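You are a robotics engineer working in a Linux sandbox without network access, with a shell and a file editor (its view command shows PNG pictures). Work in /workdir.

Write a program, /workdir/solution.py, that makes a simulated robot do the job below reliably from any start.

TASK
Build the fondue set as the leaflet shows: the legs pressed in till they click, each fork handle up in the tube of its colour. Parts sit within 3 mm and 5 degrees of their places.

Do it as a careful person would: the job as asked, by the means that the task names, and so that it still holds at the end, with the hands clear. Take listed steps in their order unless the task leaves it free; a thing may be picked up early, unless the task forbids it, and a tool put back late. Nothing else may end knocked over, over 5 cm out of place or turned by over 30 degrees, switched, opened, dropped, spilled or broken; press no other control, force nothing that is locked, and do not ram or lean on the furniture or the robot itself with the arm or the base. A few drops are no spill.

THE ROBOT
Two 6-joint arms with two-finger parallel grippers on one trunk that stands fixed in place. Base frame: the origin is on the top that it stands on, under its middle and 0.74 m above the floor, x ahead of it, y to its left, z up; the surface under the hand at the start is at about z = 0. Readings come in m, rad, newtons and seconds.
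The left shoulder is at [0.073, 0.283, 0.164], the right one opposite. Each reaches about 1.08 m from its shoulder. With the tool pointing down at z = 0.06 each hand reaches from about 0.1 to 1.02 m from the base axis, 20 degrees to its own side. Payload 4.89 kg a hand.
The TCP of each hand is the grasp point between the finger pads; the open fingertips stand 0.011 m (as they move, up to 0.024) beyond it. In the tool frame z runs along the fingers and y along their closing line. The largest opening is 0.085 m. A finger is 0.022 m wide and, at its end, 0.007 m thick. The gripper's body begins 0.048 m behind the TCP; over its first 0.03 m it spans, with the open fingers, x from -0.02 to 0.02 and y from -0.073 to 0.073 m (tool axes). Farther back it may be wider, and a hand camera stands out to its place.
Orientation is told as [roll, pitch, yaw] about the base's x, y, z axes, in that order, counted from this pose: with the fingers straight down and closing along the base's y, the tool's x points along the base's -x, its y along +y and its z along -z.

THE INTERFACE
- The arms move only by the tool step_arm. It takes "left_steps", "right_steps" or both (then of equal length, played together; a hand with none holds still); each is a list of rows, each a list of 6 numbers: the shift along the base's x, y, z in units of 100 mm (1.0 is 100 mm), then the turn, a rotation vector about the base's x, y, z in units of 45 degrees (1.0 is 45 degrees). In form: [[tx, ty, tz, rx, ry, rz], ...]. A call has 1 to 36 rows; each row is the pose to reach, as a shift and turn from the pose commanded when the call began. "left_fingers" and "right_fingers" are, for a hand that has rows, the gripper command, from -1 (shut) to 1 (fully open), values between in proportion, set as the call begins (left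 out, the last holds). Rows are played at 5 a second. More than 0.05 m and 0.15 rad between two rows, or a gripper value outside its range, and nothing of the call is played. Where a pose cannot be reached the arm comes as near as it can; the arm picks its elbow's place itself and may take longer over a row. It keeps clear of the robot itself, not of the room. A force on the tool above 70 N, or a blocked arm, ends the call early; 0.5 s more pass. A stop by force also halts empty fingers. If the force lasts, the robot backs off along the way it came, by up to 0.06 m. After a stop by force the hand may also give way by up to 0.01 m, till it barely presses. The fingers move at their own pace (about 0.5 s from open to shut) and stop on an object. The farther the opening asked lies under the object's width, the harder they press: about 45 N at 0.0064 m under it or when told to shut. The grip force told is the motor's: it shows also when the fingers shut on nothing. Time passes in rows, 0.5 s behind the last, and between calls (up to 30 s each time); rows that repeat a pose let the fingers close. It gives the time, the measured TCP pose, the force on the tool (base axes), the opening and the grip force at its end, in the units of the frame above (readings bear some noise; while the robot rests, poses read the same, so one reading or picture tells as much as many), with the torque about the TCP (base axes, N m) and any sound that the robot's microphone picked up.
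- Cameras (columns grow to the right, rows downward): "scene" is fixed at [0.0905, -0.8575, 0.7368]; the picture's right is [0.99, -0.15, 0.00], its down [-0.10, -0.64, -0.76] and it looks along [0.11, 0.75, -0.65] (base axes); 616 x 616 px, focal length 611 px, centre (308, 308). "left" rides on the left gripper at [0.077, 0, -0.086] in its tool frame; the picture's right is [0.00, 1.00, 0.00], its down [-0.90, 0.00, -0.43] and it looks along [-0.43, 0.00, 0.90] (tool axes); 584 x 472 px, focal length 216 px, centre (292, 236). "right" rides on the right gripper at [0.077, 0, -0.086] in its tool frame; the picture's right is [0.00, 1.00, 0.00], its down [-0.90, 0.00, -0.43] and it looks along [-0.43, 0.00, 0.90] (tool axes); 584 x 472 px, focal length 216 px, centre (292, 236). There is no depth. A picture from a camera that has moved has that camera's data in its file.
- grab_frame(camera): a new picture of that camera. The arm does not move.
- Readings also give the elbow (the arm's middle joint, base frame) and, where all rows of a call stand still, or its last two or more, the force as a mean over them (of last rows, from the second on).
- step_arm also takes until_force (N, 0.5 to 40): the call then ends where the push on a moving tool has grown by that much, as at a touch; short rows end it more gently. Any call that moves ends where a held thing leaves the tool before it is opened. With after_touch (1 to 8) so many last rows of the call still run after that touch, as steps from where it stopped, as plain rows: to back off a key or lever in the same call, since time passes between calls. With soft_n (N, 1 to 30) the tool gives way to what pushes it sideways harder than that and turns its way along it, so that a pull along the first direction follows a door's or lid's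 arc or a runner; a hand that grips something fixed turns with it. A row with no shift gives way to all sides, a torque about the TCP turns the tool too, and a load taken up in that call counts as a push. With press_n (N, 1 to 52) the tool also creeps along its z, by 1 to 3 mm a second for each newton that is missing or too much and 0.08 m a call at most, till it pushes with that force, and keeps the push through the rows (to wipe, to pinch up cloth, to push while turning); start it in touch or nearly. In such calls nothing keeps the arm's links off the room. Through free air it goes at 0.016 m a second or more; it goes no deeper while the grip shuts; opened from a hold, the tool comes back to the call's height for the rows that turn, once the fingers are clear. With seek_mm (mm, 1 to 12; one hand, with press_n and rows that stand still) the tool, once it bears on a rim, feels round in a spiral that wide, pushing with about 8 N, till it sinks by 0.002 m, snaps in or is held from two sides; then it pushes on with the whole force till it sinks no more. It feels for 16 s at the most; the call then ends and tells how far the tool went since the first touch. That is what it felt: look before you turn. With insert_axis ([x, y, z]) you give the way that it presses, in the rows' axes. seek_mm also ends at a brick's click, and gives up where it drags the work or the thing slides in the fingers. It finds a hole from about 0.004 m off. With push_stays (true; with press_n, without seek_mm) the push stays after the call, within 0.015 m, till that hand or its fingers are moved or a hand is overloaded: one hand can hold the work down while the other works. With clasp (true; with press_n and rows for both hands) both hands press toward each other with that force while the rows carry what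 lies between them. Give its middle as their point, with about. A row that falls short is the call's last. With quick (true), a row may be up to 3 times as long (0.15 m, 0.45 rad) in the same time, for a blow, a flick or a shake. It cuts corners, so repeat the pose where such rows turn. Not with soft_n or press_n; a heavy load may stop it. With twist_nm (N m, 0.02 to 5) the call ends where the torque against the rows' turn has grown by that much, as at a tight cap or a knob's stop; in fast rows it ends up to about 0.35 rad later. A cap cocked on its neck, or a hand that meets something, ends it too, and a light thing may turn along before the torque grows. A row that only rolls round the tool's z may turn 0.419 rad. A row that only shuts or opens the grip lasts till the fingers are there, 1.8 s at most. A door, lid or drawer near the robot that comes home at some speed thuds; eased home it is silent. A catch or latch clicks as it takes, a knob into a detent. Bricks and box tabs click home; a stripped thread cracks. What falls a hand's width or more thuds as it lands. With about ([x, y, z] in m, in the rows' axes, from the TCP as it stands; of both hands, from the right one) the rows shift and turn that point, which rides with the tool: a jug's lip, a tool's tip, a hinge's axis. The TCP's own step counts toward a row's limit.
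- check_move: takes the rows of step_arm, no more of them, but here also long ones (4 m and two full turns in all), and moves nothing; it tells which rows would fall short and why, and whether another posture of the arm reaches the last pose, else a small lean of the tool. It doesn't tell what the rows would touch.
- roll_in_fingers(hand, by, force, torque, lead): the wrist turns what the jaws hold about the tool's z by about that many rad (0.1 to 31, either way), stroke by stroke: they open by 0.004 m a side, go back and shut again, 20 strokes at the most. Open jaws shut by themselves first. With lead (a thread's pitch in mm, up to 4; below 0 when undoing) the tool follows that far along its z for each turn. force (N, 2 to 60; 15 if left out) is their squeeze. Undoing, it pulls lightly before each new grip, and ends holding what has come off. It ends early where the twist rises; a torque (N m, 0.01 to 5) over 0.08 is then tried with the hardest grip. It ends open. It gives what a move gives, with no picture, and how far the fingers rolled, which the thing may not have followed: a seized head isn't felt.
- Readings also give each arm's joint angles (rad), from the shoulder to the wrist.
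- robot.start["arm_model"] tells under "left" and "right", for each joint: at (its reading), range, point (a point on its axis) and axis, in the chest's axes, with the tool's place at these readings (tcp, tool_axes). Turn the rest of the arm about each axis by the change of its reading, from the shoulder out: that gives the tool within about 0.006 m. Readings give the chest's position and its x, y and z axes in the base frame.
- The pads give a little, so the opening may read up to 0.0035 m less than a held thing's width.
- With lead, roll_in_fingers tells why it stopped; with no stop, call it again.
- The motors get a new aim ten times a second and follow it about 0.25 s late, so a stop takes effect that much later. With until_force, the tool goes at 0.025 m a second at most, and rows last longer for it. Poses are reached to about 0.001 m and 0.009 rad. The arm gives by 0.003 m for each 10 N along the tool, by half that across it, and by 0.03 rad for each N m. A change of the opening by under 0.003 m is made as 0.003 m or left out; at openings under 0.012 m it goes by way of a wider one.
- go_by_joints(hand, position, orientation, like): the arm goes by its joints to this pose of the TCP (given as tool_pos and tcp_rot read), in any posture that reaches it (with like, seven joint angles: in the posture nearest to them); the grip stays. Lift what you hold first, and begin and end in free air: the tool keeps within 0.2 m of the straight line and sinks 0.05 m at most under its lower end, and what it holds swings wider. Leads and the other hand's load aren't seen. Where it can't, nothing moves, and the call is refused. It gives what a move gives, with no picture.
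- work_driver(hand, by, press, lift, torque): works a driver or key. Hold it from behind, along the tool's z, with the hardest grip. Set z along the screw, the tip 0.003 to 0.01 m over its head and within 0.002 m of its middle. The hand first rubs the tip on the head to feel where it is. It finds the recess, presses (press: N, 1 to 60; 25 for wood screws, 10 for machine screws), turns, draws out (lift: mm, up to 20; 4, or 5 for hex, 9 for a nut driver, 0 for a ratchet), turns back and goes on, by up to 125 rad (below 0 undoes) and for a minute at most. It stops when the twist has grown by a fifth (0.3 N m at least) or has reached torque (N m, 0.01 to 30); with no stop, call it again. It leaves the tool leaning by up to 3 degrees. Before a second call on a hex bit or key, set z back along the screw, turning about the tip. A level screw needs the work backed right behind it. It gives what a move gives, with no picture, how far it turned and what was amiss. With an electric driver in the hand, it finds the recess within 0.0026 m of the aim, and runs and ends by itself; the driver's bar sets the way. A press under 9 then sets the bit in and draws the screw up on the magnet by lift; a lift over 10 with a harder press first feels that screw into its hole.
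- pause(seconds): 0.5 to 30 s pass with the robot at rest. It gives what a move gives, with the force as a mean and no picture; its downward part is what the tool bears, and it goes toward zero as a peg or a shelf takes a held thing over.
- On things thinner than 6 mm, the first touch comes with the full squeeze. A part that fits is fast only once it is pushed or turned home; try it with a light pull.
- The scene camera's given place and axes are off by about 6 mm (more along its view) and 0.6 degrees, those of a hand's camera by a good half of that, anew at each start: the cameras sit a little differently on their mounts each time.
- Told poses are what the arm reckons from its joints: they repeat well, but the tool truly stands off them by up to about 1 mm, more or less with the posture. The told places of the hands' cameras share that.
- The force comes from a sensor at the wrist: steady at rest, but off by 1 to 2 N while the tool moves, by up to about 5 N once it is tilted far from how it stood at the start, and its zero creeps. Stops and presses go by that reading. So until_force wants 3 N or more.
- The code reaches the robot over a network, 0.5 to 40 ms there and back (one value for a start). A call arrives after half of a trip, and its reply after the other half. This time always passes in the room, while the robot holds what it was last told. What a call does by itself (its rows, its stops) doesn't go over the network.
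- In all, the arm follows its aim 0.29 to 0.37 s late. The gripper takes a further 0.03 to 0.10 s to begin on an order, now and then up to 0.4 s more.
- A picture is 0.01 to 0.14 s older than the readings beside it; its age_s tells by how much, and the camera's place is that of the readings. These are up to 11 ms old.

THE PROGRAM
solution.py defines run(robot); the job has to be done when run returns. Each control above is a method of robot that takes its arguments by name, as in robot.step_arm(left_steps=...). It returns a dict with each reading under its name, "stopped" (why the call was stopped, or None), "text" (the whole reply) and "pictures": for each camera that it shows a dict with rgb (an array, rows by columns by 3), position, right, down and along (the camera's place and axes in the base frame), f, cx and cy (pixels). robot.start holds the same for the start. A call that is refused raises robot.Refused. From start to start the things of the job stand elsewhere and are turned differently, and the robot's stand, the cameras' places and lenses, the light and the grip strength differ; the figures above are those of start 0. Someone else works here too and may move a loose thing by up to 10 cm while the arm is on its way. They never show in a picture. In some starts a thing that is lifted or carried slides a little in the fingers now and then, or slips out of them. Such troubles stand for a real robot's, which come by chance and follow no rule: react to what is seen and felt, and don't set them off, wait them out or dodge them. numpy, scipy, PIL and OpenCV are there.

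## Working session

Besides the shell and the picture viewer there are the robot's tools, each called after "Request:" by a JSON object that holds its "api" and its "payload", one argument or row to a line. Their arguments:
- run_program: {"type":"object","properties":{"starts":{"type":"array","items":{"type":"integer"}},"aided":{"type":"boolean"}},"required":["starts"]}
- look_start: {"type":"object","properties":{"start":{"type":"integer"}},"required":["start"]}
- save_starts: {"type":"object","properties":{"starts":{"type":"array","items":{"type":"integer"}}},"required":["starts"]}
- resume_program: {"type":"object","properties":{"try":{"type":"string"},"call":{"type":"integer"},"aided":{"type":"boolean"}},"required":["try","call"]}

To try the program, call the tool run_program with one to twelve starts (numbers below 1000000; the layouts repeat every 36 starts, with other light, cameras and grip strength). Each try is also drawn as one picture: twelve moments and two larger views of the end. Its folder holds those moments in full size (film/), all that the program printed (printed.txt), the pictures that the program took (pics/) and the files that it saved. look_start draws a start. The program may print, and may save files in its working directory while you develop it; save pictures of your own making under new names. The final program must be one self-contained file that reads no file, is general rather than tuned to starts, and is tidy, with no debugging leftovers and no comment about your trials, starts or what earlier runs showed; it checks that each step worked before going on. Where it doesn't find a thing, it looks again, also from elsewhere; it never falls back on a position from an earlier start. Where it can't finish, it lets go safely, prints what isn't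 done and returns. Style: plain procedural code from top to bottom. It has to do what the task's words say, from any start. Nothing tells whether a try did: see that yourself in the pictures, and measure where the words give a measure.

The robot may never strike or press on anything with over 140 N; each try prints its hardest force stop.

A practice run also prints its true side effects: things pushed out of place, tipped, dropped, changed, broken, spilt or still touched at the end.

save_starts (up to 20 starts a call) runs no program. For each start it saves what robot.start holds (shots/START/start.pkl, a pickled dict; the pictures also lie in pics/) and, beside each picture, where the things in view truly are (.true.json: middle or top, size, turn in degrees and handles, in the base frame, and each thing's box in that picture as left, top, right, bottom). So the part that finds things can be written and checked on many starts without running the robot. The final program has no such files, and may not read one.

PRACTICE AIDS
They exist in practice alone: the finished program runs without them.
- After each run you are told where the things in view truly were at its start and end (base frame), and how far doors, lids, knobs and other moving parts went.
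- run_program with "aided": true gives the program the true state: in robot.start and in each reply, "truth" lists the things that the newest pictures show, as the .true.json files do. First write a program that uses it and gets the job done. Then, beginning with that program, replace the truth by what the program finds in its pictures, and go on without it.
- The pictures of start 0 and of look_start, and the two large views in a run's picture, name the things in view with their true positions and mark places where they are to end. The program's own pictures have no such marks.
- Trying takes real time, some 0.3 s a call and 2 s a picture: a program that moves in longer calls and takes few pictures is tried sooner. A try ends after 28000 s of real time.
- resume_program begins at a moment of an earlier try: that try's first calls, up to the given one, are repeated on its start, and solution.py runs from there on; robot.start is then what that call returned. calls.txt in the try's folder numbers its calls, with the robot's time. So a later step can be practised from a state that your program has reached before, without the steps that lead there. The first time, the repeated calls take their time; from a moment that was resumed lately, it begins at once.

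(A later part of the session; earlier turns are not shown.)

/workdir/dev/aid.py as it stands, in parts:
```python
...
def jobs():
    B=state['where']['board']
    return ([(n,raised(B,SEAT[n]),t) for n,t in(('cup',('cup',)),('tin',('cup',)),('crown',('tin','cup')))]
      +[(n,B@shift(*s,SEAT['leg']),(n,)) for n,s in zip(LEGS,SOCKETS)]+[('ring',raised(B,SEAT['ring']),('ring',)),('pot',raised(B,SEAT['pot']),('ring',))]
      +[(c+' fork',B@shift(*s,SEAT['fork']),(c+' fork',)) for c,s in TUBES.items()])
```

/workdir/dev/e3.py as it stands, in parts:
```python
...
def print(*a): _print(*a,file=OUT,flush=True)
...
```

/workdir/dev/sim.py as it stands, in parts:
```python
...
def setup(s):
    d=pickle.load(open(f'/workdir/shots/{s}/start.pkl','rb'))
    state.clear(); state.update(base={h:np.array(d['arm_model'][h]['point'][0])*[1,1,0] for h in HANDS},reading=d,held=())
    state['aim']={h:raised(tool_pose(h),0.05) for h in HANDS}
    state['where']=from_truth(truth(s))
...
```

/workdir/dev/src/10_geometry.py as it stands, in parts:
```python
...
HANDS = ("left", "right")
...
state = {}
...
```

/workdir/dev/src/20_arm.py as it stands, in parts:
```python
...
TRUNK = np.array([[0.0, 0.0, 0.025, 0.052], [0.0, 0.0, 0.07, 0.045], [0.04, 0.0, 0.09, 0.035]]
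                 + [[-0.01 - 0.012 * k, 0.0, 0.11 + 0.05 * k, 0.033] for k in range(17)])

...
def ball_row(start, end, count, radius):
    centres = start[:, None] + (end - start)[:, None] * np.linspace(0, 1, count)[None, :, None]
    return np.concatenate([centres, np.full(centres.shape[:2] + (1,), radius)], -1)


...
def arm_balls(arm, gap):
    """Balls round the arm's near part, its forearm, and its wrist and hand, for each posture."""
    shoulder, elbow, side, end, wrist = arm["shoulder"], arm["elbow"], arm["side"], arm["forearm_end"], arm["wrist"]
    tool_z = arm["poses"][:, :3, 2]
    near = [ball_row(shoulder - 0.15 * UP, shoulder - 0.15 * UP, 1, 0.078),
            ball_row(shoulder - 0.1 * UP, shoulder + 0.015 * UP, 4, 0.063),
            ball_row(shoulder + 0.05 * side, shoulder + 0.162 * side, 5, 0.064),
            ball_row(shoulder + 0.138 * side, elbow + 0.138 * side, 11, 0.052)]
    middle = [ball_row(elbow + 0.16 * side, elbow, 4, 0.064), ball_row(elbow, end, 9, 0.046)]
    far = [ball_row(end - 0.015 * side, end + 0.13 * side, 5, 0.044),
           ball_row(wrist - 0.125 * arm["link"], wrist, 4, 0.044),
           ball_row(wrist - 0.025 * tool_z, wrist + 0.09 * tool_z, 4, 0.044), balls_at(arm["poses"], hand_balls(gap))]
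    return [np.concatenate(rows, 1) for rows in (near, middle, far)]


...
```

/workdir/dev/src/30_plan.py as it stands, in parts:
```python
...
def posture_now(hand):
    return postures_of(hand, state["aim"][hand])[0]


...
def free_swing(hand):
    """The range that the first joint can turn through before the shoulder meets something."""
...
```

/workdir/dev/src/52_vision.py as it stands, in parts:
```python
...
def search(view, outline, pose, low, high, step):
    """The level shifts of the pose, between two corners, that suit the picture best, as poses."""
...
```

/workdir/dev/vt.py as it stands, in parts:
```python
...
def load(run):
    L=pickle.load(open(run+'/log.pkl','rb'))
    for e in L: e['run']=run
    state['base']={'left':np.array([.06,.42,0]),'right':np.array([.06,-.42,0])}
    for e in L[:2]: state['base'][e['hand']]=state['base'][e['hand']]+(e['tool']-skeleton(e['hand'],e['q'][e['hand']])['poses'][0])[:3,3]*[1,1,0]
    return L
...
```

```bash
cd /workdir && for f in dev/e3.py dev/e4.py dev/aid.py dev/sim.py dev/vt.py dev/show.py dev/crops.py /tmp/t7.py; do echo "#### $f"; cat $f; done; ls shots | head -30; ls runs/007_start1 runs/006_start4 | head -40
```

```text
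#### dev/e3.py
import pickle
LOG=[]
OUT=open('notes.txt','w')
_print=print
def print(*a): _print(*a,file=OUT,flush=True)
def note(tag,hand):
    r=state['reading']; std=('time','left_','right_','chest','left joints','right joints')
    extra=[l for l in r['text'].split('\n') if not l.startswith(std)]
    extra=[e[:60] if e.startswith('stopped in row') and 'as much as was asked' in e else e for e in extra]
    print(f"{tag:8s}{hand[0]} t={r['time']} p={r[hand+'_tool_pos']} F={r[hand+'_contact_force']} g={r[hand+'_finger_gap']}/{r[hand+'_finger_force']}",extra or '')
def shot(hand,tag):
    r=state['robot'].grab_frame(camera=hand); p=dict(r['pictures'][hand]); f=f"v{len(LOG):03d}.png"
    cv2.imwrite(f,p.pop('rgb')[:,:,::-1])
    LOG.append(dict(file=f,tag=tag,hand=hand,pic=p,tool=tool_pose(hand),gap=gap_of(hand),truth=r['truth'],q={h:posture_now(h) for h in HANDS}))
    pickle.dump(LOG,open('log.pkl','wb'))
    return r['truth']
def run(robot):
    d=robot.start
    state.update(robot=robot,base={h:np.array(d['arm_model'][h]['point'][0])*[1,1,0] for h in HANDS},reading=d,held=(),where={})
    state['aim']={h:tool_pose(h) for h in HANDS}
    T={}
    def add(tr):
        for t in tr: T[(t['name'],tuple(t['centre']))]=t
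        state['where']=from_truth(T.values())
    add(d['truth'])
    for h in HANDS:
        q=posture_now(h); a=q.copy(); a[2]=max(q[2],.34); a[1]=min(a[1],.7); sw=max(q[0],0); b=np.array([sw,.26,.38,0,np.pi/2,sw])
        follow(h,between([q,a,b])); note('up',h)
    for h in HANDS: add(shot(h,'survey'))
    for h,p in(('left',(.46,.36)),('right',(.33,-.3)),('right',(.42,-.08))):
        print(travel(h,[shift(*p,.36)@DOWNWARD])); add(shot(h,'survey'))
    W=state['where']; print(list(W))
    for h in HANDS:
        n=0
        for yaw,z in((-100,.13),(0,.2),(100,.13)):
            P=shift(*W['board'][:2,3],z)@turn('z',np.radians(yaw+(-35 if h=='left' else 35)))@shift(.02)@DOWNWARD
            if clearance(h,postures_of(h,P),.085)[0][0]>0 and travel(h,[P]): shot(h,'calib')
    J=jobs()
    while J:
        name,target,touch=job=J.pop(0)
        k=kind_of(name); width,opening,_,_,lift,over=GRIP[k]
        if name not in W: continue
        c=choose_grasp(name,target,touch)
        if c is None: print('NO GRASP',name); continue
        h,g,trip=c; pick=W[name]@g
        print('=====',name,h,'tilt',round(np.degrees(np.arcsin(g[2,0]))))
        if not take_trip(h,trip,FULL_GAP): note('TRIP FAIL',h); continue
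        tr=shot(h,'pick '+name)
        new=[P for n,P in from_truth(tr).items() if kind_of(n)==k and (k=='leg' or n==name)]
        if new:
            P=min(new,key=lambda P:apart(P,W[name]))
            if apart(P,W[name])>.002: print('MOVED',name,P[:3,3],W[name][:3,3]); W[name]=P; pick=P@g; straight(h,raised(pick,lift))
        straight(h,raised(pick,.03),gap=opening)
        straight(h,pick,step=.005,until_force=8); note('down',h)
        tr=shot(h,'at '+name)
        new=[P for n,P in from_truth(tr).items() if kind_of(n)==k and (k=='leg' or n==name)]
        if k not in('leg','fork') and (not new or apart(new[0],W[name])>.002):
            straight(h,raised(pick,.2),rest=1,gap=FULL_GAP); P=from_truth(shot(h,'moved '+name))[name]; print('MOVED LATE',name,W[name][:3,3],P[:3,3]); W[name]=P; J.insert(0,job); continue
        set_fingers(h,0); note('shut',h)
        in_tool=inverse(tool_pose(h))@W[name]; state['held']=(name,)
        straight(h,raised(pick,lift),step=.015,rest=2); note('lift',h)
        def inhand(tr):
            P=tool_pose(h)@in_tool; c=apply(P,[0,0,SIZE[k][1]/2])
            t=min(tr,key=lambda t:np.linalg.norm(t['centre']-c)); d=(t['centre']-c)@tool_pose(h)[:3,:3]*1000
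            print('   inhand',t['name'],d.round(1),'tilt',t['tilt'],'SLID' if abs(d).max()>1.6 or t['tilt']>1 else '')
        inhand(shot(h,'lifted '+name))
        rel=best_release(h,name,in_tool,target,touch)
        if not rel: print('NO RELEASE'); return
        rel=rel[0][1]
        if not travel(h,[raised(rel,over),rel],load=(name,in_tool)): note('CARRY FAIL',h)
        note('over',h); inhand(shot(h,'over '+name))
        if gap_of(h)<0.002: set_fingers(h,FULL_GAP); print([t for t in shot(h,'lost') if k in t['name']]); state['held']=(); continue
        entry={'cup':.012,'tin':.024,'crown':.016,'leg':.024,'ring':.014,'pot':.016,'fork':.060}[k]
        straight(h,raised(rel,entry),rest=1); note('entry',h)
        straight(h,raised(rel,-.012),step=.002,until_force=5); note('touch',h)
        print('   bottom',(tool_pose(h)@in_tool)[:3,3].round(4),'target',target[:3,3].round(4))
        if k=='leg':
            if name=='second leg' and abs(g[2,0])<.05:
                set_fingers(h,.022); straight(h,raised(state['aim'][h],0.0885-0.058+.003)); set_fingers(h,0); note('pin',h); shot(h,'pin')
                straight(h,raised(state['aim'][h],-.008),step=.002,until_force=6); note('pin2',h)
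            for f in(15,22,29,36,43,50):
                play(h,[state['aim'][h]]*3,press_n=f,insert_axis=[0,0,-1]); note(f'press{f}',h)
                if 'snap' in state['reading']['text']: break
        set_fingers(h,opening); note('open',h)
        state['held']=(); W[name]=target
        straight(h,raised(state['aim'][h],.07),rest=2)
        tr=shot(h,'after '+name)
        print('   truth',[(t['name'],t['centre'],t['foot_top_z'],t['yaw'],t['tilt']) for t in tr if k in t['name'] or k=='pot' and 'caq' in t['name'] or 'board' in t['name']])
    for h in HANDS: straight(h,raised(state['aim'][h],.08))
#### dev/e4.py
import pickle
def run(robot):
    d=robot.start
    state.update(robot=robot,base={h:np.array(d['arm_model'][h]['point'][0])*[1,1,0] for h in HANDS},reading=d,held=(),where={})
    state['aim']={h:tool_pose(h) for h in HANDS}
    for h in HANDS:
        q=posture_now(h); a=q.copy(); a[2]=max(q[2],.34); a[1]=min(a[1],.7); sw=max(q[0],0); b=np.array([sw,.36,.36,0,np.pi/2,sw])
        follow(h,between([q,a,b]))
    R=[]
    for z in (.1,.25,.36,.5,.64):
        for reach in (.2,.28,.36,.5):
            q=posture_now('right'); sw=np.arange(.9,2.0,.07)
            Q=[np.array([.7,reach,z,0,np.pi/2,0])]+[np.array([s,reach,z,0,np.pi/2,0]) for s in sw]
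            r=robot.check_move(right_steps=rows_for('right',skeleton('right',np.array(Q))['poses']))
            R.append((np.array(Q),r['text'],clearance('right',np.array(Q),.085)[0]))
    pickle.dump(R,open('R.pkl','wb'))
    for sw in np.arange(.1,-.2,-.02):
        q=posture_now('left'); b=q.copy(); b[0]=sw
        follow('left',between([q,b]))
        T=robot.grab_frame(camera='right')['truth']
        print(round(sw,2),state['reading']['left_joint angles'][0],[(t['centre'],t['tilt']) for t in T if 'green' in t['name']])
#### dev/aid.py
def from_truth(T):
    W={}; legs=[]
    for t in T:
        n=t['name']; c=t['centre']; P=flat_pose(c[0],c[1],np.radians(t['yaw']),t['foot_top_z'][0])
        n={'basalt board':'board','burner cup':'cup','fuel tin':'tin','flame crown':'crown','stand ring':'ring','enamel caquelon':'pot'}.get(n,n.replace(' dipping',''))
        if n=='stand leg': legs.append(P)
        elif n=='leaflet': W[n]=P@turn('z',np.pi/2)@shift(-0.096)
        else: W[n]=P
    for n,P in zip(LEGS,sorted(legs,key=lambda P:P[1,3])): W[n]=P
    return W
def jobs():
    B=state['where']['board']
    return ([(n,raised(B,SEAT[n]),t) for n,t in(('cup',('cup',)),('tin',('cup',)),('crown',('tin','cup')))]
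      +[(n,B@shift(*s,SEAT['leg']),(n,)) for n,s in zip(LEGS,SOCKETS)]+[('ring',raised(B,SEAT['ring']),('ring',)),('pot',raised(B,SEAT['pot']),('ring',))]
      +[(c+' fork',B@shift(*s,SEAT['fork']),(c+' fork',)) for c,s in TUBES.items()])
#### dev/sim.py
"""offline planning check with true layouts"""
import sys,glob,pickle,time
sys.path.insert(0,'/workdir/dev')
from layouts import truth
for f in sorted(glob.glob('/workdir/dev/src/[0-8]*.py')): exec(compile(open(f).read(),f,'exec'))
exec(open('/workdir/dev/aid.py').read())
def setup(s):
    d=pickle.load(open(f'/workdir/shots/{s}/start.pkl','rb'))
    state.clear(); state.update(base={h:np.array(d['arm_model'][h]['point'][0])*[1,1,0] for h in HANDS},reading=d,held=())
    state['aim']={h:raised(tool_pose(h),0.05) for h in HANDS}
    state['where']=from_truth(truth(s))
def goto(hand,poses,gap,load=None,t=None):
    t=t or plan_trip(hand,[(poses,gap,load)])
    if t is None: return '!'
    if t[0] is not None: state['aim'][OTHER[hand]]=skeleton(OTHER[hand],t[0][-1])['poses'][0]
    state['aim'][hand]=poses[0]; return '' if t[0] is None else 'p'
if __name__=='__main__':
  for s in [int(a) for a in sys.argv[1:]] or range(20):
    setup(s); W=state['where']; out=[]; t0=time.time()
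    for name,target,touch in jobs():
        if name not in W: continue
        k=kind_of(name); c=choose_grasp(name,target,touch)
        if c is None: out.append(name.split()[0].upper()+'!!!'); W[name]=target; continue
        h,g,t=c; pick=W[name]@g
        a=goto(h,[raised(pick,GRIP[k][4]),pick],FULL_GAP,t=t)
        state['held']=(name,)
        rel=best_release(h,name,inverse(g),target,touch)
        b=goto(h,[raised(rel[0][1],GRIP[k][5]),rel[0][1]],GRIP[k][0],(name,inverse(g))) if rel else '?'
        state['held']=(); W[name]=target
        tl=round(np.degrees(np.arcsin(g[2,0])))
        out.append(f"{name[:3]}:{h[0]}{tl or ''}{a}{b}")
    print(s,' '.join(out),round(time.time()-t0,1),flush=True)
#### dev/vt.py
import glob,pickle,sys,time,os
src=''.join(open(f).read() for f in sorted(glob.glob('/workdir/dev/src/[1-6]*.py')))
exec(src); exec(open('/workdir/dev/aid.py').read())
np.set_printoptions(precision=2,suppress=True,linewidth=200)
def load(run):
    L=pickle.load(open(run+'/log.pkl','rb'))
    for e in L: e['run']=run
    state['base']={'left':np.array([.06,.42,0]),'right':np.array([.06,-.42,0])}
    for e in L[:2]: state['base'][e['hand']]=state['base'][e['hand']]+(e['tool']-skeleton(e['hand'],e['q'][e['hand']])['poses'][0])[:3,3]*[1,1,0]
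    return L
def view_of(e):
    p=dict(e['pic']); p['rgb']=cv2.imread(e['run']+'/'+e['file'])[:,:,::-1]; v=make_view(e['hand'],p,e['tool'],e['gap'],e['q']); v['rgb']=p['rgb']; return v
RUNS=sorted(glob.glob('/workdir/runs/00[56]_*'))
def calibrate_run(run,force=False):
    f=run+'/mount.pkl'
    if os.path.exists(f) and not force: state['mount']=pickle.load(open(f,'rb')); return
    L=load(run); state['mount']={h:np.eye(4) for h in HANDS}; B=from_truth(L[0]['truth']+L[1]['truth']+L[4]['truth'])['board']
    for h in HANDS:
        V=[view_of(e) for e in L if e['tag']=='calib' and e['hand']==h]
        if not V: continue
        P=fit(V,OUTLINES['board'],B,[.005,.005,0,0,0,.03],reaches=(8,6,4,3,2,1.5,1.5),mount_slack=.003)
        m=state['mount'][h]
        print(run[-8:],h,len(V),'board',(P-B)[:2,3]*1000,round(np.degrees(wrapped(yaw_of(P)-yaw_of(B))),2),'mount',m[:3,3]*1000,np.degrees(Rotation.from_matrix(m[:3,:3]).as_rotvec()),np.array([agreement(v,OUTLINES['board'],P)[0][0] for v in V]))
    pickle.dump(state['mount'],open(f,'wb'))
def overlay(v,items,box=None,z=3,mask=False):
    im=np.ascontiguousarray(v['rgb'][:,:,::-1]).copy()
    if mask: im[~v['free']]=im[~v['free']]//2+np.array([0,70,0],np.uint8)
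    im=cv2.resize(im,None,fx=z,fy=z,interpolation=cv2.INTER_CUBIC); pts=[]
    for o,P in items:
        _,_,px,_,sh=project(v,o,P); pts+=list(px[:,sh].T)
        for q in px[:,sh].T: cv2.circle(im,tuple(int(x) for x in np.round((q+.5)*z-.5)),1,(255,0,255),-1)
    if box:
        c=(np.min(pts,0)+np.max(pts,0))/2*z if pts else np.array([292,236])*z
        return cv2.getRectSubPix(im,box,(float(c[0]),float(c[1])))
    return im
def sheet(T,cols):
    T=list(T)
    while len(T)%cols: T.append(T[0]*0)
    cv2.imwrite('/tmp/f.jpg',np.vstack([np.hstack(T[i:i+cols]) for i in range(0,len(T),cols)]),[1,90])
def stats(items,groups,reach=2.5):
    """items: (view,pose,mount); groups: name->rows"""
    for n,rows in groups.items():
        rows=rows.astype(np.float32); E=[];J=[];A=[];N=0
        for v,P,m in items:
            state['mount']=m
            pts,nr,er,st=edge_errors(v,rows,P,reach); sh=project(v,rows,P)[4].sum(); N+=sh
            loc=nr@(inverse(P)@camera_of(v))[:3,:3].T
            if len(er): E+=list(er); J+=list(np.c_[np.linalg.norm(loc[:,:2],axis=1),loc[:,2]]/1000)
            if sh>3: A.append(agreement(v,rows,P)[0][0])
        E=np.array(E);J=np.array(J)
        if len(E)>5:
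            r=least_squares(lambda x:np.r_[E-J@x,.3*x[1]],[0,0],loss='cauchy',f_scale=.4)
            print(f"{n:20s} n={N:5d} fnd={len(E)/N:.2f} bias={np.median(E):5.2f}px dr={r.x[0]:5.2f} dz={r.x[1]:5.2f} mad={np.median(abs(r.fun)):.2f} agree={np.mean(A):.2f} p10={np.percentile(A,10):.2f}")
def true_pose(e,name,near=None):
    W=from_truth(e['truth']); k=kind_of(name)
    C=[P for n,P in W.items() if n==name or k=='leg' and kind_of(n)=='leg']
    return min(C,key=lambda P:apart(P,e['tool'])) if C else None
def triples(kind):
    for r in RUNS:
        calibrate_run(r); L=load(r)
        for i,e in enumerate(L[:-3]):
            if e['tag'].startswith('pick') and kind_of(e['tag'])==kind and L[i+1]['tag'].startswith('at') and L[i+2]['tag'].startswith('lifted') and not (r.endswith('start1') and i>53):
                n=e['tag'][5:]; P=true_pose(L[i+1],n)
                if P is not None: yield n,P,L[i:i+5]
#### dev/show.py
import sys,pickle,cv2,numpy as np,glob
a=sys.argv[1].split(':')
run=glob.glob(f'/workdir/runs/{int(a[0]):03d}_*'+(f'start{a[1]}' if len(a)>1 else ''))[0]; L=pickle.load(open(run+'/log.pkl','rb'))
if len(sys.argv)==2: print([f"{i}:{e['tag']}" for i,e in enumerate(L)]); sys.exit()
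T=[]
for a in sys.argv[2:]:
    for i,e in enumerate(L):
        if a==str(i) or not a.isdigit() and a in e['tag']:
            im=cv2.imread(run+'/'+e['file'])[:400]; cv2.putText(im,f"{i} {e['tag']}",(4,16),0,.55,(255,0,255),2); T.append(im)
while len(T)%3 and len(T)>3: T.append(T[0]*0)
cv2.imwrite('/tmp/f.jpg',np.vstack([np.hstack(T[i:i+3]) for i in range(0,len(T),3)]))
#### dev/crops.py
import sys,pickle,cv2,numpy as np,glob
# crops.py cols x0 x1 y0 y1 zoom run:start:tag ...
cols,x0,x1,y0,y1=map(int,sys.argv[1:6]); z=float(sys.argv[6]); T=[]
for a in sys.argv[7:]:
    r,s,tag=a.split(':')
    for run in sorted(glob.glob(f'/workdir/runs/{int(r):03d}_start{s}')):
        L=pickle.load(open(run+'/log.pkl','rb'))
        for i,e in enumerate(L):
            if tag==str(i) or not tag.isdigit() and tag in e['tag']:
                im=cv2.resize(cv2.imread(run+'/'+e['file'])[y0:y1,x0:x1],None,fx=z,fy=z,interpolation=cv2.INTER_CUBIC); cv2.putText(im,f"{run.split('start')[-1]}:{i} {e['tag']}",(4,16),0,.5,(255,0,255),1); T.append(im)
while len(T)%cols and len(T)>cols: T.append(T[0]*0)
cv2.imwrite('/tmp/f.jpg',np.vstack([np.hstack(T[i:i+cols]) for i in range(0,len(T),cols)]),[1,90])
#### /tmp/t7.py
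exec(open('/workdir/dev/vt.py').read())
NEAR=np.stack(np.meshgrid(*[np.arange(-3,4)*.002]*2,[0.]),-1).reshape(-1,3)
def rate(V,o,P):
    A=[agreement(v,OUTLINES[o],P,NEAR) for v in V]; s=np.array([a[0].max() for a in A]); w=np.array([a[1].mean() for a in A])**2
    return (s*w).sum()/(w.sum()+.4),np.where(w>.1,s,np.nan)
for r in RUNS:
    L=load(r); state['mount']={h:np.eye(4) for h in HANDS}; V=[view_of(e) for e in L[:5]]
    W=from_truth({(t['name'],tuple(t['centre'])):t for e in L[:5] for t in e['truth']}.values()); t0=time.time(); print(r[-8:])
    for o,n,z in [('collar','board',0),('cup','cup',0),('tin','tin',0),('crown','crown',0),('round ring','ring',0),('round pot','pot',0),('racked leg','leg',.008)]+[(f[:-4]+'handle',f,.008) for f in FORKS]:
        Cn=[P for v in V for P in search(v,OUTLINES[o],shift(z=z),(-.05,-.75),(.62,.75),.004)]
        RS=[rate(V,o,P) for P in Cn]; R=np.array([x[0] for x in RS])
        if 'handle' in o: R=np.sqrt(np.maximum(R,0)*np.maximum([rate(V,'racked '+n,P)[0] for P in Cn],0))
        Ts=[P for m,P in W.items() if m==n or kind_of(m)==n=='leg']
        d=np.array([min([apart(P,Q) for Q in Ts]+[9]) for P in Cn])
        ok=np.array([n!='cup' or all(apart(P,W[m])>.04 for m in('board','tin','crown') if m in W) for P in Cn]); f=np.argmax(np.where((d>.025)&ok,R,-1))
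        tr=[max([R[k] for k,P in enumerate(Cn) if apart(P,Q)<.012]+[0]) for Q in Ts]
        if not tr or min(tr)<R[f]+.22: print('  ',o,'true',np.array(tr),'false %.2f'%R[f],Cn[f][:2,3],min(W,key=lambda m:apart(W[m],Cn[f])),RS[f][1])
    print('  time',round(time.time()-t0,1))
    if r.endswith('t1'): sheet([overlay(v,[],z=1,mask=True)[:400] for v in V],3)
0
1
10
11
12
13
14
15
16
17
18
19
2
3
4
5
6
7
8
9
runs/006_start4:
calls.txt
film
film.png
log.pkl
mount.pkl
notes.txt
pics
printed.txt
solution.py
v000.png
v001.png
v002.png
v003.png
v004.png
v005.png
v006.png
v007.png
v008.png
v009.png
v010.png
v011.png
v012.png
v013.png
v014.png
v015.png
v016.png
v017.png
v018.png
v019.png
v020.png
v021.png
v022.png
v023.png
v024.png
v025.png
v026.png
v027.png
v028.png
v029.png
```

```bash
cd /workdir && python3 - <<'E'
import pickle, numpy as np
R=pickle.load(open('runs/007_start1/R.pkl','rb'))
print(len(R))
for p,t,c in R[:6]:
    print(np.round(p,2), t, np.round(c,3))
E
```

```text
20
[[0.7  0.2  0.1  0.   1.57 0.  ]
 [0.9  0.2  0.1  0.   1.57 0.  ]
 [0.97 0.2  0.1  0.   1.57 0.  ]
 [1.04 0.2  0.1  0.   1.57 0.  ]
 [1.11 0.2  0.1  0.   1.57 0.  ]
 [1.18 0.2  0.1  0.   1.57 0.  ]
 [1.25 0.2  0.1  0.   1.57 0.  ]
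 [1.32 0.2  0.1  0.   1.57 0.  ]
 [1.39 0.2  0.1  0.   1.57 0.  ]
 [1.46 0.2  0.1  0.   1.57 0.  ]
 [1.53 0.2  0.1  0.   1.57 0.  ]
 [1.6  0.2  0.1  0.   1.57 0.  ]
 [1.67 0.2  0.1  0.   1.57 0.  ]
 [1.74 0.2  0.1  0.   1.57 0.  ]
 [1.81 0.2  0.1  0.   1.57 0.  ]
 [1.88 0.2  0.1  0.   1.57 0.  ]
 [1.95 0.2  0.1  0.   1.57 0.  ]] every row is in reach [0.026 0.026 0.026 0.026 0.026 0.026 0.026 0.026 0.026 0.026 0.026 0.026
 0.026 0.026 0.026 0.026 0.026]
[[0.7  0.28 0.1  0.   1.57 0.  ]
 [0.9  0.28 0.1  0.   1.57 0.  ]
 [0.97 0.28 0.1  0.   1.57 0.  ]
 [1.04 0.28 0.1  0.   1.57 0.  ]
 [1.11 0.28 0.1  0.   1.57 0.  ]
 [1.18 0.28 0.1  0.   1.57 0.  ]
 [1.25 0.28 0.1  0.   1.57 0.  ]
 [1.32 0.28 0.1  0.   1.57 0.  ]
 [1.39 0.28 0.1  0.   1.57 0.  ]
 [1.46 0.28 0.1  0.   1.57 0.  ]
 [1.53 0.28 0.1  0.   1.57 0.  ]
 [1.6  0.28 0.1  0.   1.57 0.  ]
 [1.67 0.28 0.1  0.   1.57 0.  ]
 [1.74 0.28 0.1  0.   1.57 0.  ]
 [1.81 0.28 0.1  0.   1.57 0.  ]
 [1.88 0.28 0.1  0.   1.57 0.  ]
 [1.95 0.28 0.1  0.   1.57 0.  ]] every row is in reach [0.095 0.048 0.039 0.034 0.032 0.03  0.034 0.037 0.038 0.042 0.05  0.06
 0.073 0.089 0.098 0.098 0.098]
[[0.7  0.36 0.1  0.   1.57 0.  ]
 [0.9  0.36 0.1  0.   1.57 0.  ]
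 [0.97 0.36 0.1  0.   1.57 0.  ]
 [1.04 0.36 0.1  0.   1.57 0.  ]
 [1.11 0.36 0.1  0.   1.57 0.  ]
 [1.18 0.36 0.1  0.   1.57 0.  ]
 [1.25 0.36 0.1  0.   1.57 0.  ]
 [1.32 0.36 0.1  0.   1.57 0.  ]
 [1.39 0.36 0.1  0.   1.57 0.  ]
 [1.46 0.36 0.1  0.   1.57 0.  ]
 [1.53 0.36 0.1  0.   1.57 0.  ]
 [1.6  0.36 0.1  0.   1.57 0.  ]
 [1.67 0.36 0.1  0.   1.57 0.  ]
 [1.74 0.36 0.1  0.   1.57 0.  ]
 [1.81 0.36 0.1  0.   1.57 0.  ]
 [1.88 0.36 0.1  0.   1.57 0.  ]
 [1.95 0.36 0.1  0.   1.57 0.  ]] right hand would fall short: row 6, 7, 8, 9, 10, 11, 12, 13, 14, 15, 16, 17 (row 6: the arm would meet the robot's body; short by 0.003 m and 0.017 rad; another posture of the arm reaches the last pose) [ 0.098  0.05   0.026  0.002 -0.023 -0.034 -0.035 -0.035 -0.033 -0.036
 -0.029 -0.019 -0.     0.023  0.048  0.072  0.094]
[[0.7  0.5  0.1  0.   1.57 0.  ]
 [0.9  0.5  0.1  0.   1.57 0.  ]
 [0.97 0.5  0.1  0.   1.57 0.  ]
 [1.04 0.5  0.1  0.   1.57 0.  ]
 [1.11 0.5  0.1  0.   1.57 0.  ]
 [1.18 0.5  0.1  0.   1.57 0.  ]
 [1.25 0.5  0.1  0.   1.57 0.  ]
 [1.32 0.5  0.1  0.   1.57 0.  ]
 [1.39 0.5  0.1  0.   1.57 0.  ]
 [1.46 0.5  0.1  0.   1.57 0.  ]
 [1.53 0.5  0.1  0.   1.57 0.  ]
 [1.6  0.5  0.1  0.   1.57 0.  ]
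 [1.67 0.5  0.1  0.   1.57 0.  ]
 [1.74 0.5  0.1  0.   1.57 0.  ]
 [1.81 0.5  0.1  0.   1.57 0.  ]
 [1.88 0.5  0.1  0.   1.57 0.  ]
 [1.95 0.5  0.1  0.   1.57 0.  ]] right hand would fall short: row 9, 10, 11, 12, 13, 14, 15, 16, 17 (row 9: the arm would meet the robot's body; short by 0.008 m and 0.017 rad; no clear posture reaches the last pose from here; it does with the tool turned by [0.105, -0.244, 0.0] rad about the base axes) [ 0.098  0.098  0.098  0.084  0.065  0.05   0.023 -0.003 -0.031 -0.049
 -0.063 -0.06  -0.049 -0.045 -0.042 -0.043 -0.038]
[[0.7  0.2  0.25 0.   1.57 0.  ]
 [0.9  0.2  0.25 0.   1.57 0.  ]
 [0.97 0.2  0.25 0.   1.57 0.  ]
 [1.04 0.2  0.25 0.   1.57 0.  ]
 [1.11 0.2  0.25 0.   1.57 0.  ]
 [1.18 0.2  0.25 0.   1.57 0.  ]
 [1.25 0.2  0.25 0.   1.57 0.  ]
 [1.32 0.2  0.25 0.   1.57 0.  ]
 [1.39 0.2  0.25 0.   1.57 0.  ]
 [1.46 0.2  0.25 0.   1.57 0.  ]
 [1.53 0.2  0.25 0.   1.57 0.  ]
 [1.6  0.2  0.25 0.   1.57 0.  ]
 [1.67 0.2  0.25 0.   1.57 0.  ]
 [1.74 0.2  0.25 0.   1.57 0.  ]
 [1.81 0.2  0.25 0.   1.57 0.  ]
 [1.88 0.2  0.25 0.   1.57 0.  ]
 [1.95 0.2  0.25 0.   1.57 0.  ]] every row is in reach [0.098 0.098 0.098 0.098 0.098 0.098 0.098 0.098 0.098 0.098 0.098 0.098
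 0.098 0.098 0.098 0.098 0.098]
[[0.7  0.28 0.25 0.   1.57 0.  ]
 [0.9  0.28 0.25 0.   1.57 0.  ]
 [0.97 0.28 0.25 0.   1.57 0.  ]
 [1.04 0.28 0.25 0.   1.57 0.  ]
 [1.11 0.28 0.25 0.   1.57 0.  ]
 [1.18 0.28 0.25 0.   1.57 0.  ]
 [1.25 0.28 0.25 0.   1.57 0.  ]
 [1.32 0.28 0.25 0.   1.57 0.  ]
 [1.39 0.28 0.25 0.   1.57 0.  ]
 [1.46 0.28 0.25 0.   1.57 0.  ]
 [1.53 0.28 0.25 0.   1.57 0.  ]
 [1.6  0.28 0.25 0.   1.57 0.  ]
 [1.67 0.28 0.25 0.   1.57 0.  ]
 [1.74 0.28 0.25 0.   1.57 0.  ]
 [1.81 0.28 0.25 0.   1.57 0.  ]
 [1.88 0.28 0.25 0.   1.57 0.  ]
 [1.95 0.28 0.25 0.   1.57 0.  ]] every row is in reach [0.098 0.098 0.081 0.064 0.051 0.042 0.038 0.041 0.047 0.047 0.051 0.059
 0.07  0.082 0.097 0.098 0.098]
```

```bash
cd /workdir && python3 - <<'E'
import pickle, numpy as np,re
R=pickle.load(open('runs/007_start1/R.pkl','rb'))
for p,t,c in R:
    m=re.search(r'row (\d+)',t)
    k=int(m.group(1))-1 if m else None
    print('z',p[0,2],'reach',p[0,1],'first bad swing',None if k is None else (round(p[k,0],2),'myclear',np.round(c[k-1:k+1],3), t[t.index('('):][:80]),'min',c.min().round(3))
E
grep -n "robot's body" -r runs/006_start2/notes.txt | head -5
```

```text
z 0.1 reach 0.2 first bad swing None min 0.026
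z 0.1 reach 0.28 first bad swing None min 0.03
z 0.1 reach 0.36 first bad swing (np.float64(1.18), 'myclear', array([-0.023, -0.034], dtype=float32), "(row 6: the arm would meet the robot's body; short by 0.003 m and 0.017 rad; ano") min -0.036
z 0.1 reach 0.5 first bad swing (np.float64(1.39), 'myclear', array([-0.003, -0.031], dtype=float32), "(row 9: the arm would meet the robot's body; short by 0.008 m and 0.017 rad; no ") min -0.063
z 0.25 reach 0.2 first bad swing None min 0.098
z 0.25 reach 0.28 first bad swing None min 0.038
z 0.25 reach 0.36 first bad swing (np.float64(1.32), 'myclear', array([-0.004, -0.025], dtype=float32), "(row 8: the arm would meet the robot's body; short by 0.022 m and 0.052 rad; ano") min -0.029
z 0.25 reach 0.5 first bad swing (np.float64(0.9), 'myclear', array([0.098, 0.098], dtype=float32), '(row 2: the arm would meet the other arm; short by 0.046 m and 0.087 rad; anothe') min -0.058
z 0.36 reach 0.2 first bad swing None min 0.098
z 0.36 reach 0.28 first bad swing None min 0.046
z 0.36 reach 0.36 first bad swing (np.float64(1.39), 'myclear', array([-0.005, -0.02 ], dtype=float32), "(row 9: the arm would meet the robot's body; short by 0.022 m and 0.052 rad; ano") min -0.02
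z 0.36 reach 0.5 first bad swing (np.float64(1.53), 'myclear', array([-0.007, -0.038], dtype=float32), "(row 11: the arm would meet the robot's body; short by 0.009 m and 0.017 rad; an") min -0.062
z 0.5 reach 0.2 first bad swing None min 0.098
z 0.5 reach 0.28 first bad swing None min 0.058
z 0.5 reach 0.36 first bad swing (np.float64(1.6), 'myclear', array([-0.009, -0.004], dtype=float32), "(row 12: the arm would meet the robot's body; short by 0.003 m and 0.017 rad; an") min -0.009
z 0.5 reach 0.5 first bad swing (np.float64(1.6), 'myclear', array([-0.003, -0.029], dtype=float32), "(row 12: the arm would meet the robot's body; short by 0.003 m and 0.0 rad; no c") min -0.062
z 0.64 reach 0.2 first bad swing None min 0.081
z 0.64 reach 0.28 first bad swing None min 0.072
z 0.64 reach 0.36 first bad swing (np.float64(1.53), 'myclear', array([0.013, 0.005], dtype=float32), "(row 11: the arm would meet the robot's body; short by 0.015 m and 0.035 rad; an") min 0.005
z 0.64 reach 0.5 first bad swing (np.float64(0.7), 'myclear', array([], dtype=float32), '(row 1: joint 3 at its end (1 is at the shoulder); short by 0.005 m and 0.017 ra') min -1.0
32:TRIP FAILl t=107.8 p=[0.2602, 0.2855, 0.6406] F=[0.1, -0.2, -0.5] g=0.0703/0.0 ["right hand out of reach, approached as far as the arm can: row 1 (row 1: the arm would meet the robot's body; short by 0.005 m and 0.017 rad)"]
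```

View /workdir/start0/pics/000_scene.png

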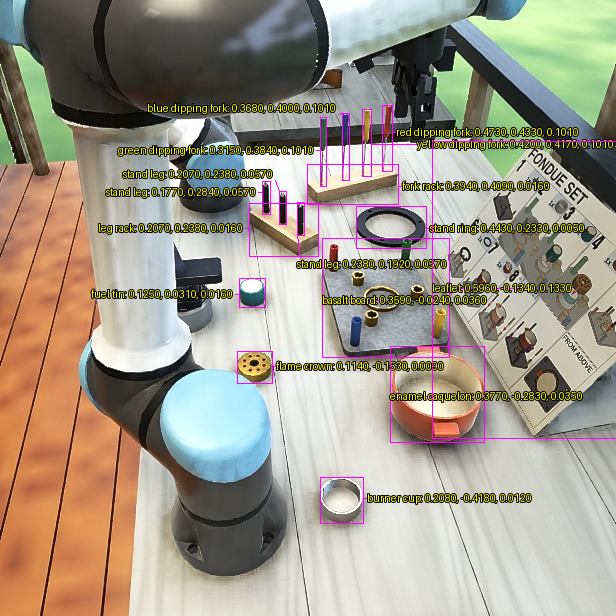

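```bash
cd /workdir && python3 - <<'E'
import re
p='dev/src/20_arm.py'; s=open(p).read()
s=s.replace("[[-0.01 - 0.012 * k, 0.0, 0.11 + 0.05 * k, 0.033] for k in range(17)]","[[-0.01 - 0.012 * k, 0.0, 0.11 + 0.05 * k, max(0.033, 0.004 * k)] for k in range(19)]")
s=s.replace("ball_row(shoulder + 0.05 * side, shoulder + 0.162 * side, 5, 0.064)","ball_row(shoulder + 0.05 * side, shoulder + 0.15 * side, 5, 0.085)")
open(p,'w').write(s)
E
export OPENBLAS_NUM_THREADS=1; (python3 dev/sim.py 0 1 2 3 4 5 6 7 8 9 > /tmp/a.txt &  python3 dev/sim.py 10 11 12 13 14 15 16 17 18 19 > /tmp/b.txt; wait); cat /tmp/a.txt /tmp/b.txt; cat dev/layouts.py; cat runs/007_start1/printed.txt | head -30
```

```text
0 cup:l-12p tin:l cro:l fir:rp sec:r thi:rp rin:r pot:r red:r-24 gre:lp blu:l yel:l 5.0
1 cup:lp cro:lp fir:l sec:lp thi:l rin:l pot:l-24 RED!!! gre:l-12p blu:l yel:l 3.4
2 cup:lp tin:rp CROWN!!! fir:rp sec:r-12 thi:l12p rin:l pot:l red:l gre:l blu:l YELLOW!!! 8.8
3 cup:r-24 tin:r cro:l-12p fir:l sec:l rin:l pot:rp red:lp gre:l12 blu:l yel:l 9.3
4 cup:lp tin:l cro:lp fir:l sec:l thi:l12 rin:l pot:l red:l gre:l blu:l yel:l 5.2
5 cup:lp tin:rp cro:lp fir:rp sec:r thi:l-12p rin:l pot:rp red:lp gre:l blu:l yel:l 3.0
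6 cup:lp tin:rp cro:lp fir:rp sec:r thi:rp rin:r pot:r red:r-24 gre:lp blu:l yel:l 4.3
7 tin:r fir:rp sec:r thi:lp rin:l pot:rp red:lp gre:l-12 blu:l yel:l 2.4
8 cup:rp tin:r cro:lp fir:l sec:rp rin:lp pot:rp red:lp gre:l blu:l yel:l 3.6
9 cup:r tin:lp cro:r12p fir:r sec:rp thi:rp rin:lp pot:rp red:lp gre:l blu:l yel:lp 2.2
10 tin:lp cro:l fir:rp sec:r thi:rp rin:lp pot:rp red:lp gre:l24 blu:l12 yel:l 3.7
11 cup:r-12 tin:lp cro:lp fir:l sec:l thi:l rin:l pot:l red:l gre:l blu:l yel:l 4.9
12 cup:rp tin:r cro:r fir:rp sec:r-12 thi:l24p rin:l pot:l red:l gre:l BLUE!!! YELLOW!!! 2.2
13 cup:r tin:r24 cro:l-12p fir:l sec:l thi:l rin:l pot:rp red:lp gre:l12p blu:l yel:l 3.0
14 cup:lp tin:rp cro:lp fir:rp sec:r-12 thi:l24p rin:l pot:l red:l gre:l blu:l yel:l 3.0
15 cup:lp tin:l cro:l fir:rp sec:rp thi:rp rin:r pot:r red:lp gre:l blu:l yel:l 2.6
16 cup:lp tin:r-24p cro:r fir:lp sec:l thi:rp rin:r pot:r red:lp gre:l blu:lp yel:l 3.0
17 cup:r tin:r cro:r fir:rp sec:r thi:lp rin:l red:l gre:l blu:l yel:l 2.1
18 cup:lp tin:l cro:l fir:rp sec:rp rin:lp pot:rp red:lp gre:l blu:l yel:l 2.8
19 cup:r tin:lp cro:l fir:l sec:l thi:l rin:l pot:rp red:lp gre:l blu:l yel:l 3.9
import json,pickle,glob,os
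import numpy as np, cv2
def truth(s):
    T={}
    for f in glob.glob(f'/workdir/shots/{s}/pics/*.true.json'):
        for t in json.load(open(f))['things']:
            T[(t['name'],tuple(t['centre']))]=t
    return list(T.values())
if __name__=='__main__':
  S=sorted(int(x) for x in os.listdir('/workdir/shots'))
  tiles=[]
  for s in S:
    im=np.full((270,440,3),255,np.uint8)
    P=lambda x,y:(int(220-y*280),int(245-x*280))
    d=pickle.load(open(f'/workdir/shots/{s}/start.pkl','rb'))
    for h in('left','right'):
        b=d['arm_model'][h]['point'][0]
        cv2.circle(im,P(b[0],b[1]),int(.075*280),(200,160,100),-1)
        p=d[h+'_tool_pos']; cv2.drawMarker(im,P(p[0],p[1]),(255,0,255))
    cv2.circle(im,P(0,0),12,(100,100,100),-1)
    for t in truth(s):
        c=t['centre'];z=t['size'];a=np.radians(t['yaw'])
        R=np.array([[np.cos(a),-np.sin(a)],[np.sin(a),np.cos(a)]])
        col={'enamel caquelon':(0,80,255),'flame crown':(0,180,220),'fuel tin':(160,160,0),'burner cup':(150,150,150)}.get(t['name'],(0,0,0))
        if t['name'] in('stand ring','flame crown','fuel tin','burner cup'):
            cv2.circle(im,P(*c[:2]),int(min(z[0],.125)/2*280),col,2);continue
        q=[P(*(np.array(c[:2])+R@np.array([i*z[0]/2,j*z[1]/2]))) for i,j in((1,1),(1,-1),(-1,-1),(-1,1))]
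        cv2.polylines(im,[np.array(q)],True,col,1)
        if 'board' in t['name']: cv2.line(im,P(*c[:2]),P(*(np.array(c[:2])+R@[.1,0])),(0,0,255))
    cv2.putText(im,str(s),(5,20),0,.7,(0,0,0),2); cv2.rectangle(im,(0,0),(439,269),(0,0,0))
    tiles.append(im)
    print(s,d['arm_model']['left']['point'][0],d['arm_model']['right']['point'][0],d['chest position'],d['left_joint angles'],d['right_joint angles'],d['left_tcp_rot'],d['right_tcp_rot'],[t['foot_top_z'][0] for t in truth(s) if 'board' in t['name']])
  while len(tiles)%4: tiles.append(tiles[0]*0)
  cv2.imwrite('/tmp/lay.png',np.vstack([np.hstack(tiles[i:i+4]) for i in range(0,len(tiles),4)]))
0.1 0.099 [([0.149, 0.292, 0.101], 0)]
0.08 0.079 [([0.149, 0.292, 0.101], 0)]
0.06 0.059 [([0.149, 0.292, 0.101], 0)]
0.04 0.04 [([0.149, 0.292, 0.101], 0)]
0.02 0.021 [([0.149, 0.292, 0.101], 0)]
-0.0 0.0 [([0.15, 0.293, 0.101], 0)]
-0.02 -0.017 [([0.151, 0.293, 0.101], 1)]
-0.04 -0.038 [([0.152, 0.294, 0.101], 2)]
-0.06 -0.059 [([0.154, 0.295, 0.101], 2)]
-0.08 -0.08 [([0.157, 0.297, 0.101], 3)]
-0.1 -0.099 [([0.159, 0.298, 0.101], 3)]
-0.12 -0.119 [([0.162, 0.3, 0.101], 3)]
-0.14 -0.138 [([0.164, 0.302, 0.101], 3)]
-0.16 -0.159 [([0.166, 0.304, 0.101], 3)]
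-0.18 -0.178 [([0.168, 0.306, 0.101], 3)]
-0.2 -0.201 [([0.171, 0.308, 0.101], 3)]
```

```bash
cd /workdir && python3 dev/layouts.py > /tmp/lay.txt; cat > /tmp/t.py <<'E'
import sys; sys.argv=['x']; __name__='x'
exec(open('/workdir/dev/sim.py').read())
np.set_printoptions(precision=3,suppress=True)
for s in (1,2,12):
    setup(s); W=state['where']; print(s,[ (h,np.round(posture_now(h)[0],2),np.round(free_swing(h),2)) for h in HANDS])
    for n,t,_ in jobs():
        if n in W and ('fork' in n or n=='crown'): print('  ',n,W[n][:2,3],'->',t[:2,3])
E
python3 /tmp/t.py
```

```text
1 [('left', np.float64(0.46), array([0.02, 2.85])), ('right', np.float64(0.25), array([-2.85,  2.85]))]
   crown [ 0.463 -0.28 ] -> [ 0.124 -0.192]
   red fork [0.31  0.264] -> [ 0.201 -0.293]
   green fork [0.149 0.292] -> [ 0.058 -0.301]
   blue fork [0.204 0.283] -> [ 0.19  -0.083]
   yellow fork [0.258 0.274] -> [ 0.047 -0.091]
2 [('left', np.float64(-0.85), array([-1.04,  2.85])), ('right', np.float64(0.7), array([-2.85,  2.85]))]
   crown [ 0.122 -0.297] -> [0.284 0.196]
   red fork [0.495 0.576] -> [0.382 0.277]
   green fork [0.334 0.614] -> [0.395 0.133]
   blue fork [0.387 0.601] -> [0.173 0.259]
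   yellow fork [0.441 0.588] -> [0.186 0.115]
12 [('left', np.float64(-0.69), array([-0.74,  2.85])), ('right', np.float64(0.69), array([-2.85,  2.85]))]
   crown [ 0.083 -0.079] -> [0.323 0.174]
   red fork [0.328 0.603] -> [0.221 0.098]
   green fork [0.168 0.565] -> [0.216 0.242]
   blue fork [0.221 0.578] -> [0.43  0.106]
   yellow fork [0.275 0.59 ] -> [0.425 0.25 ]
```

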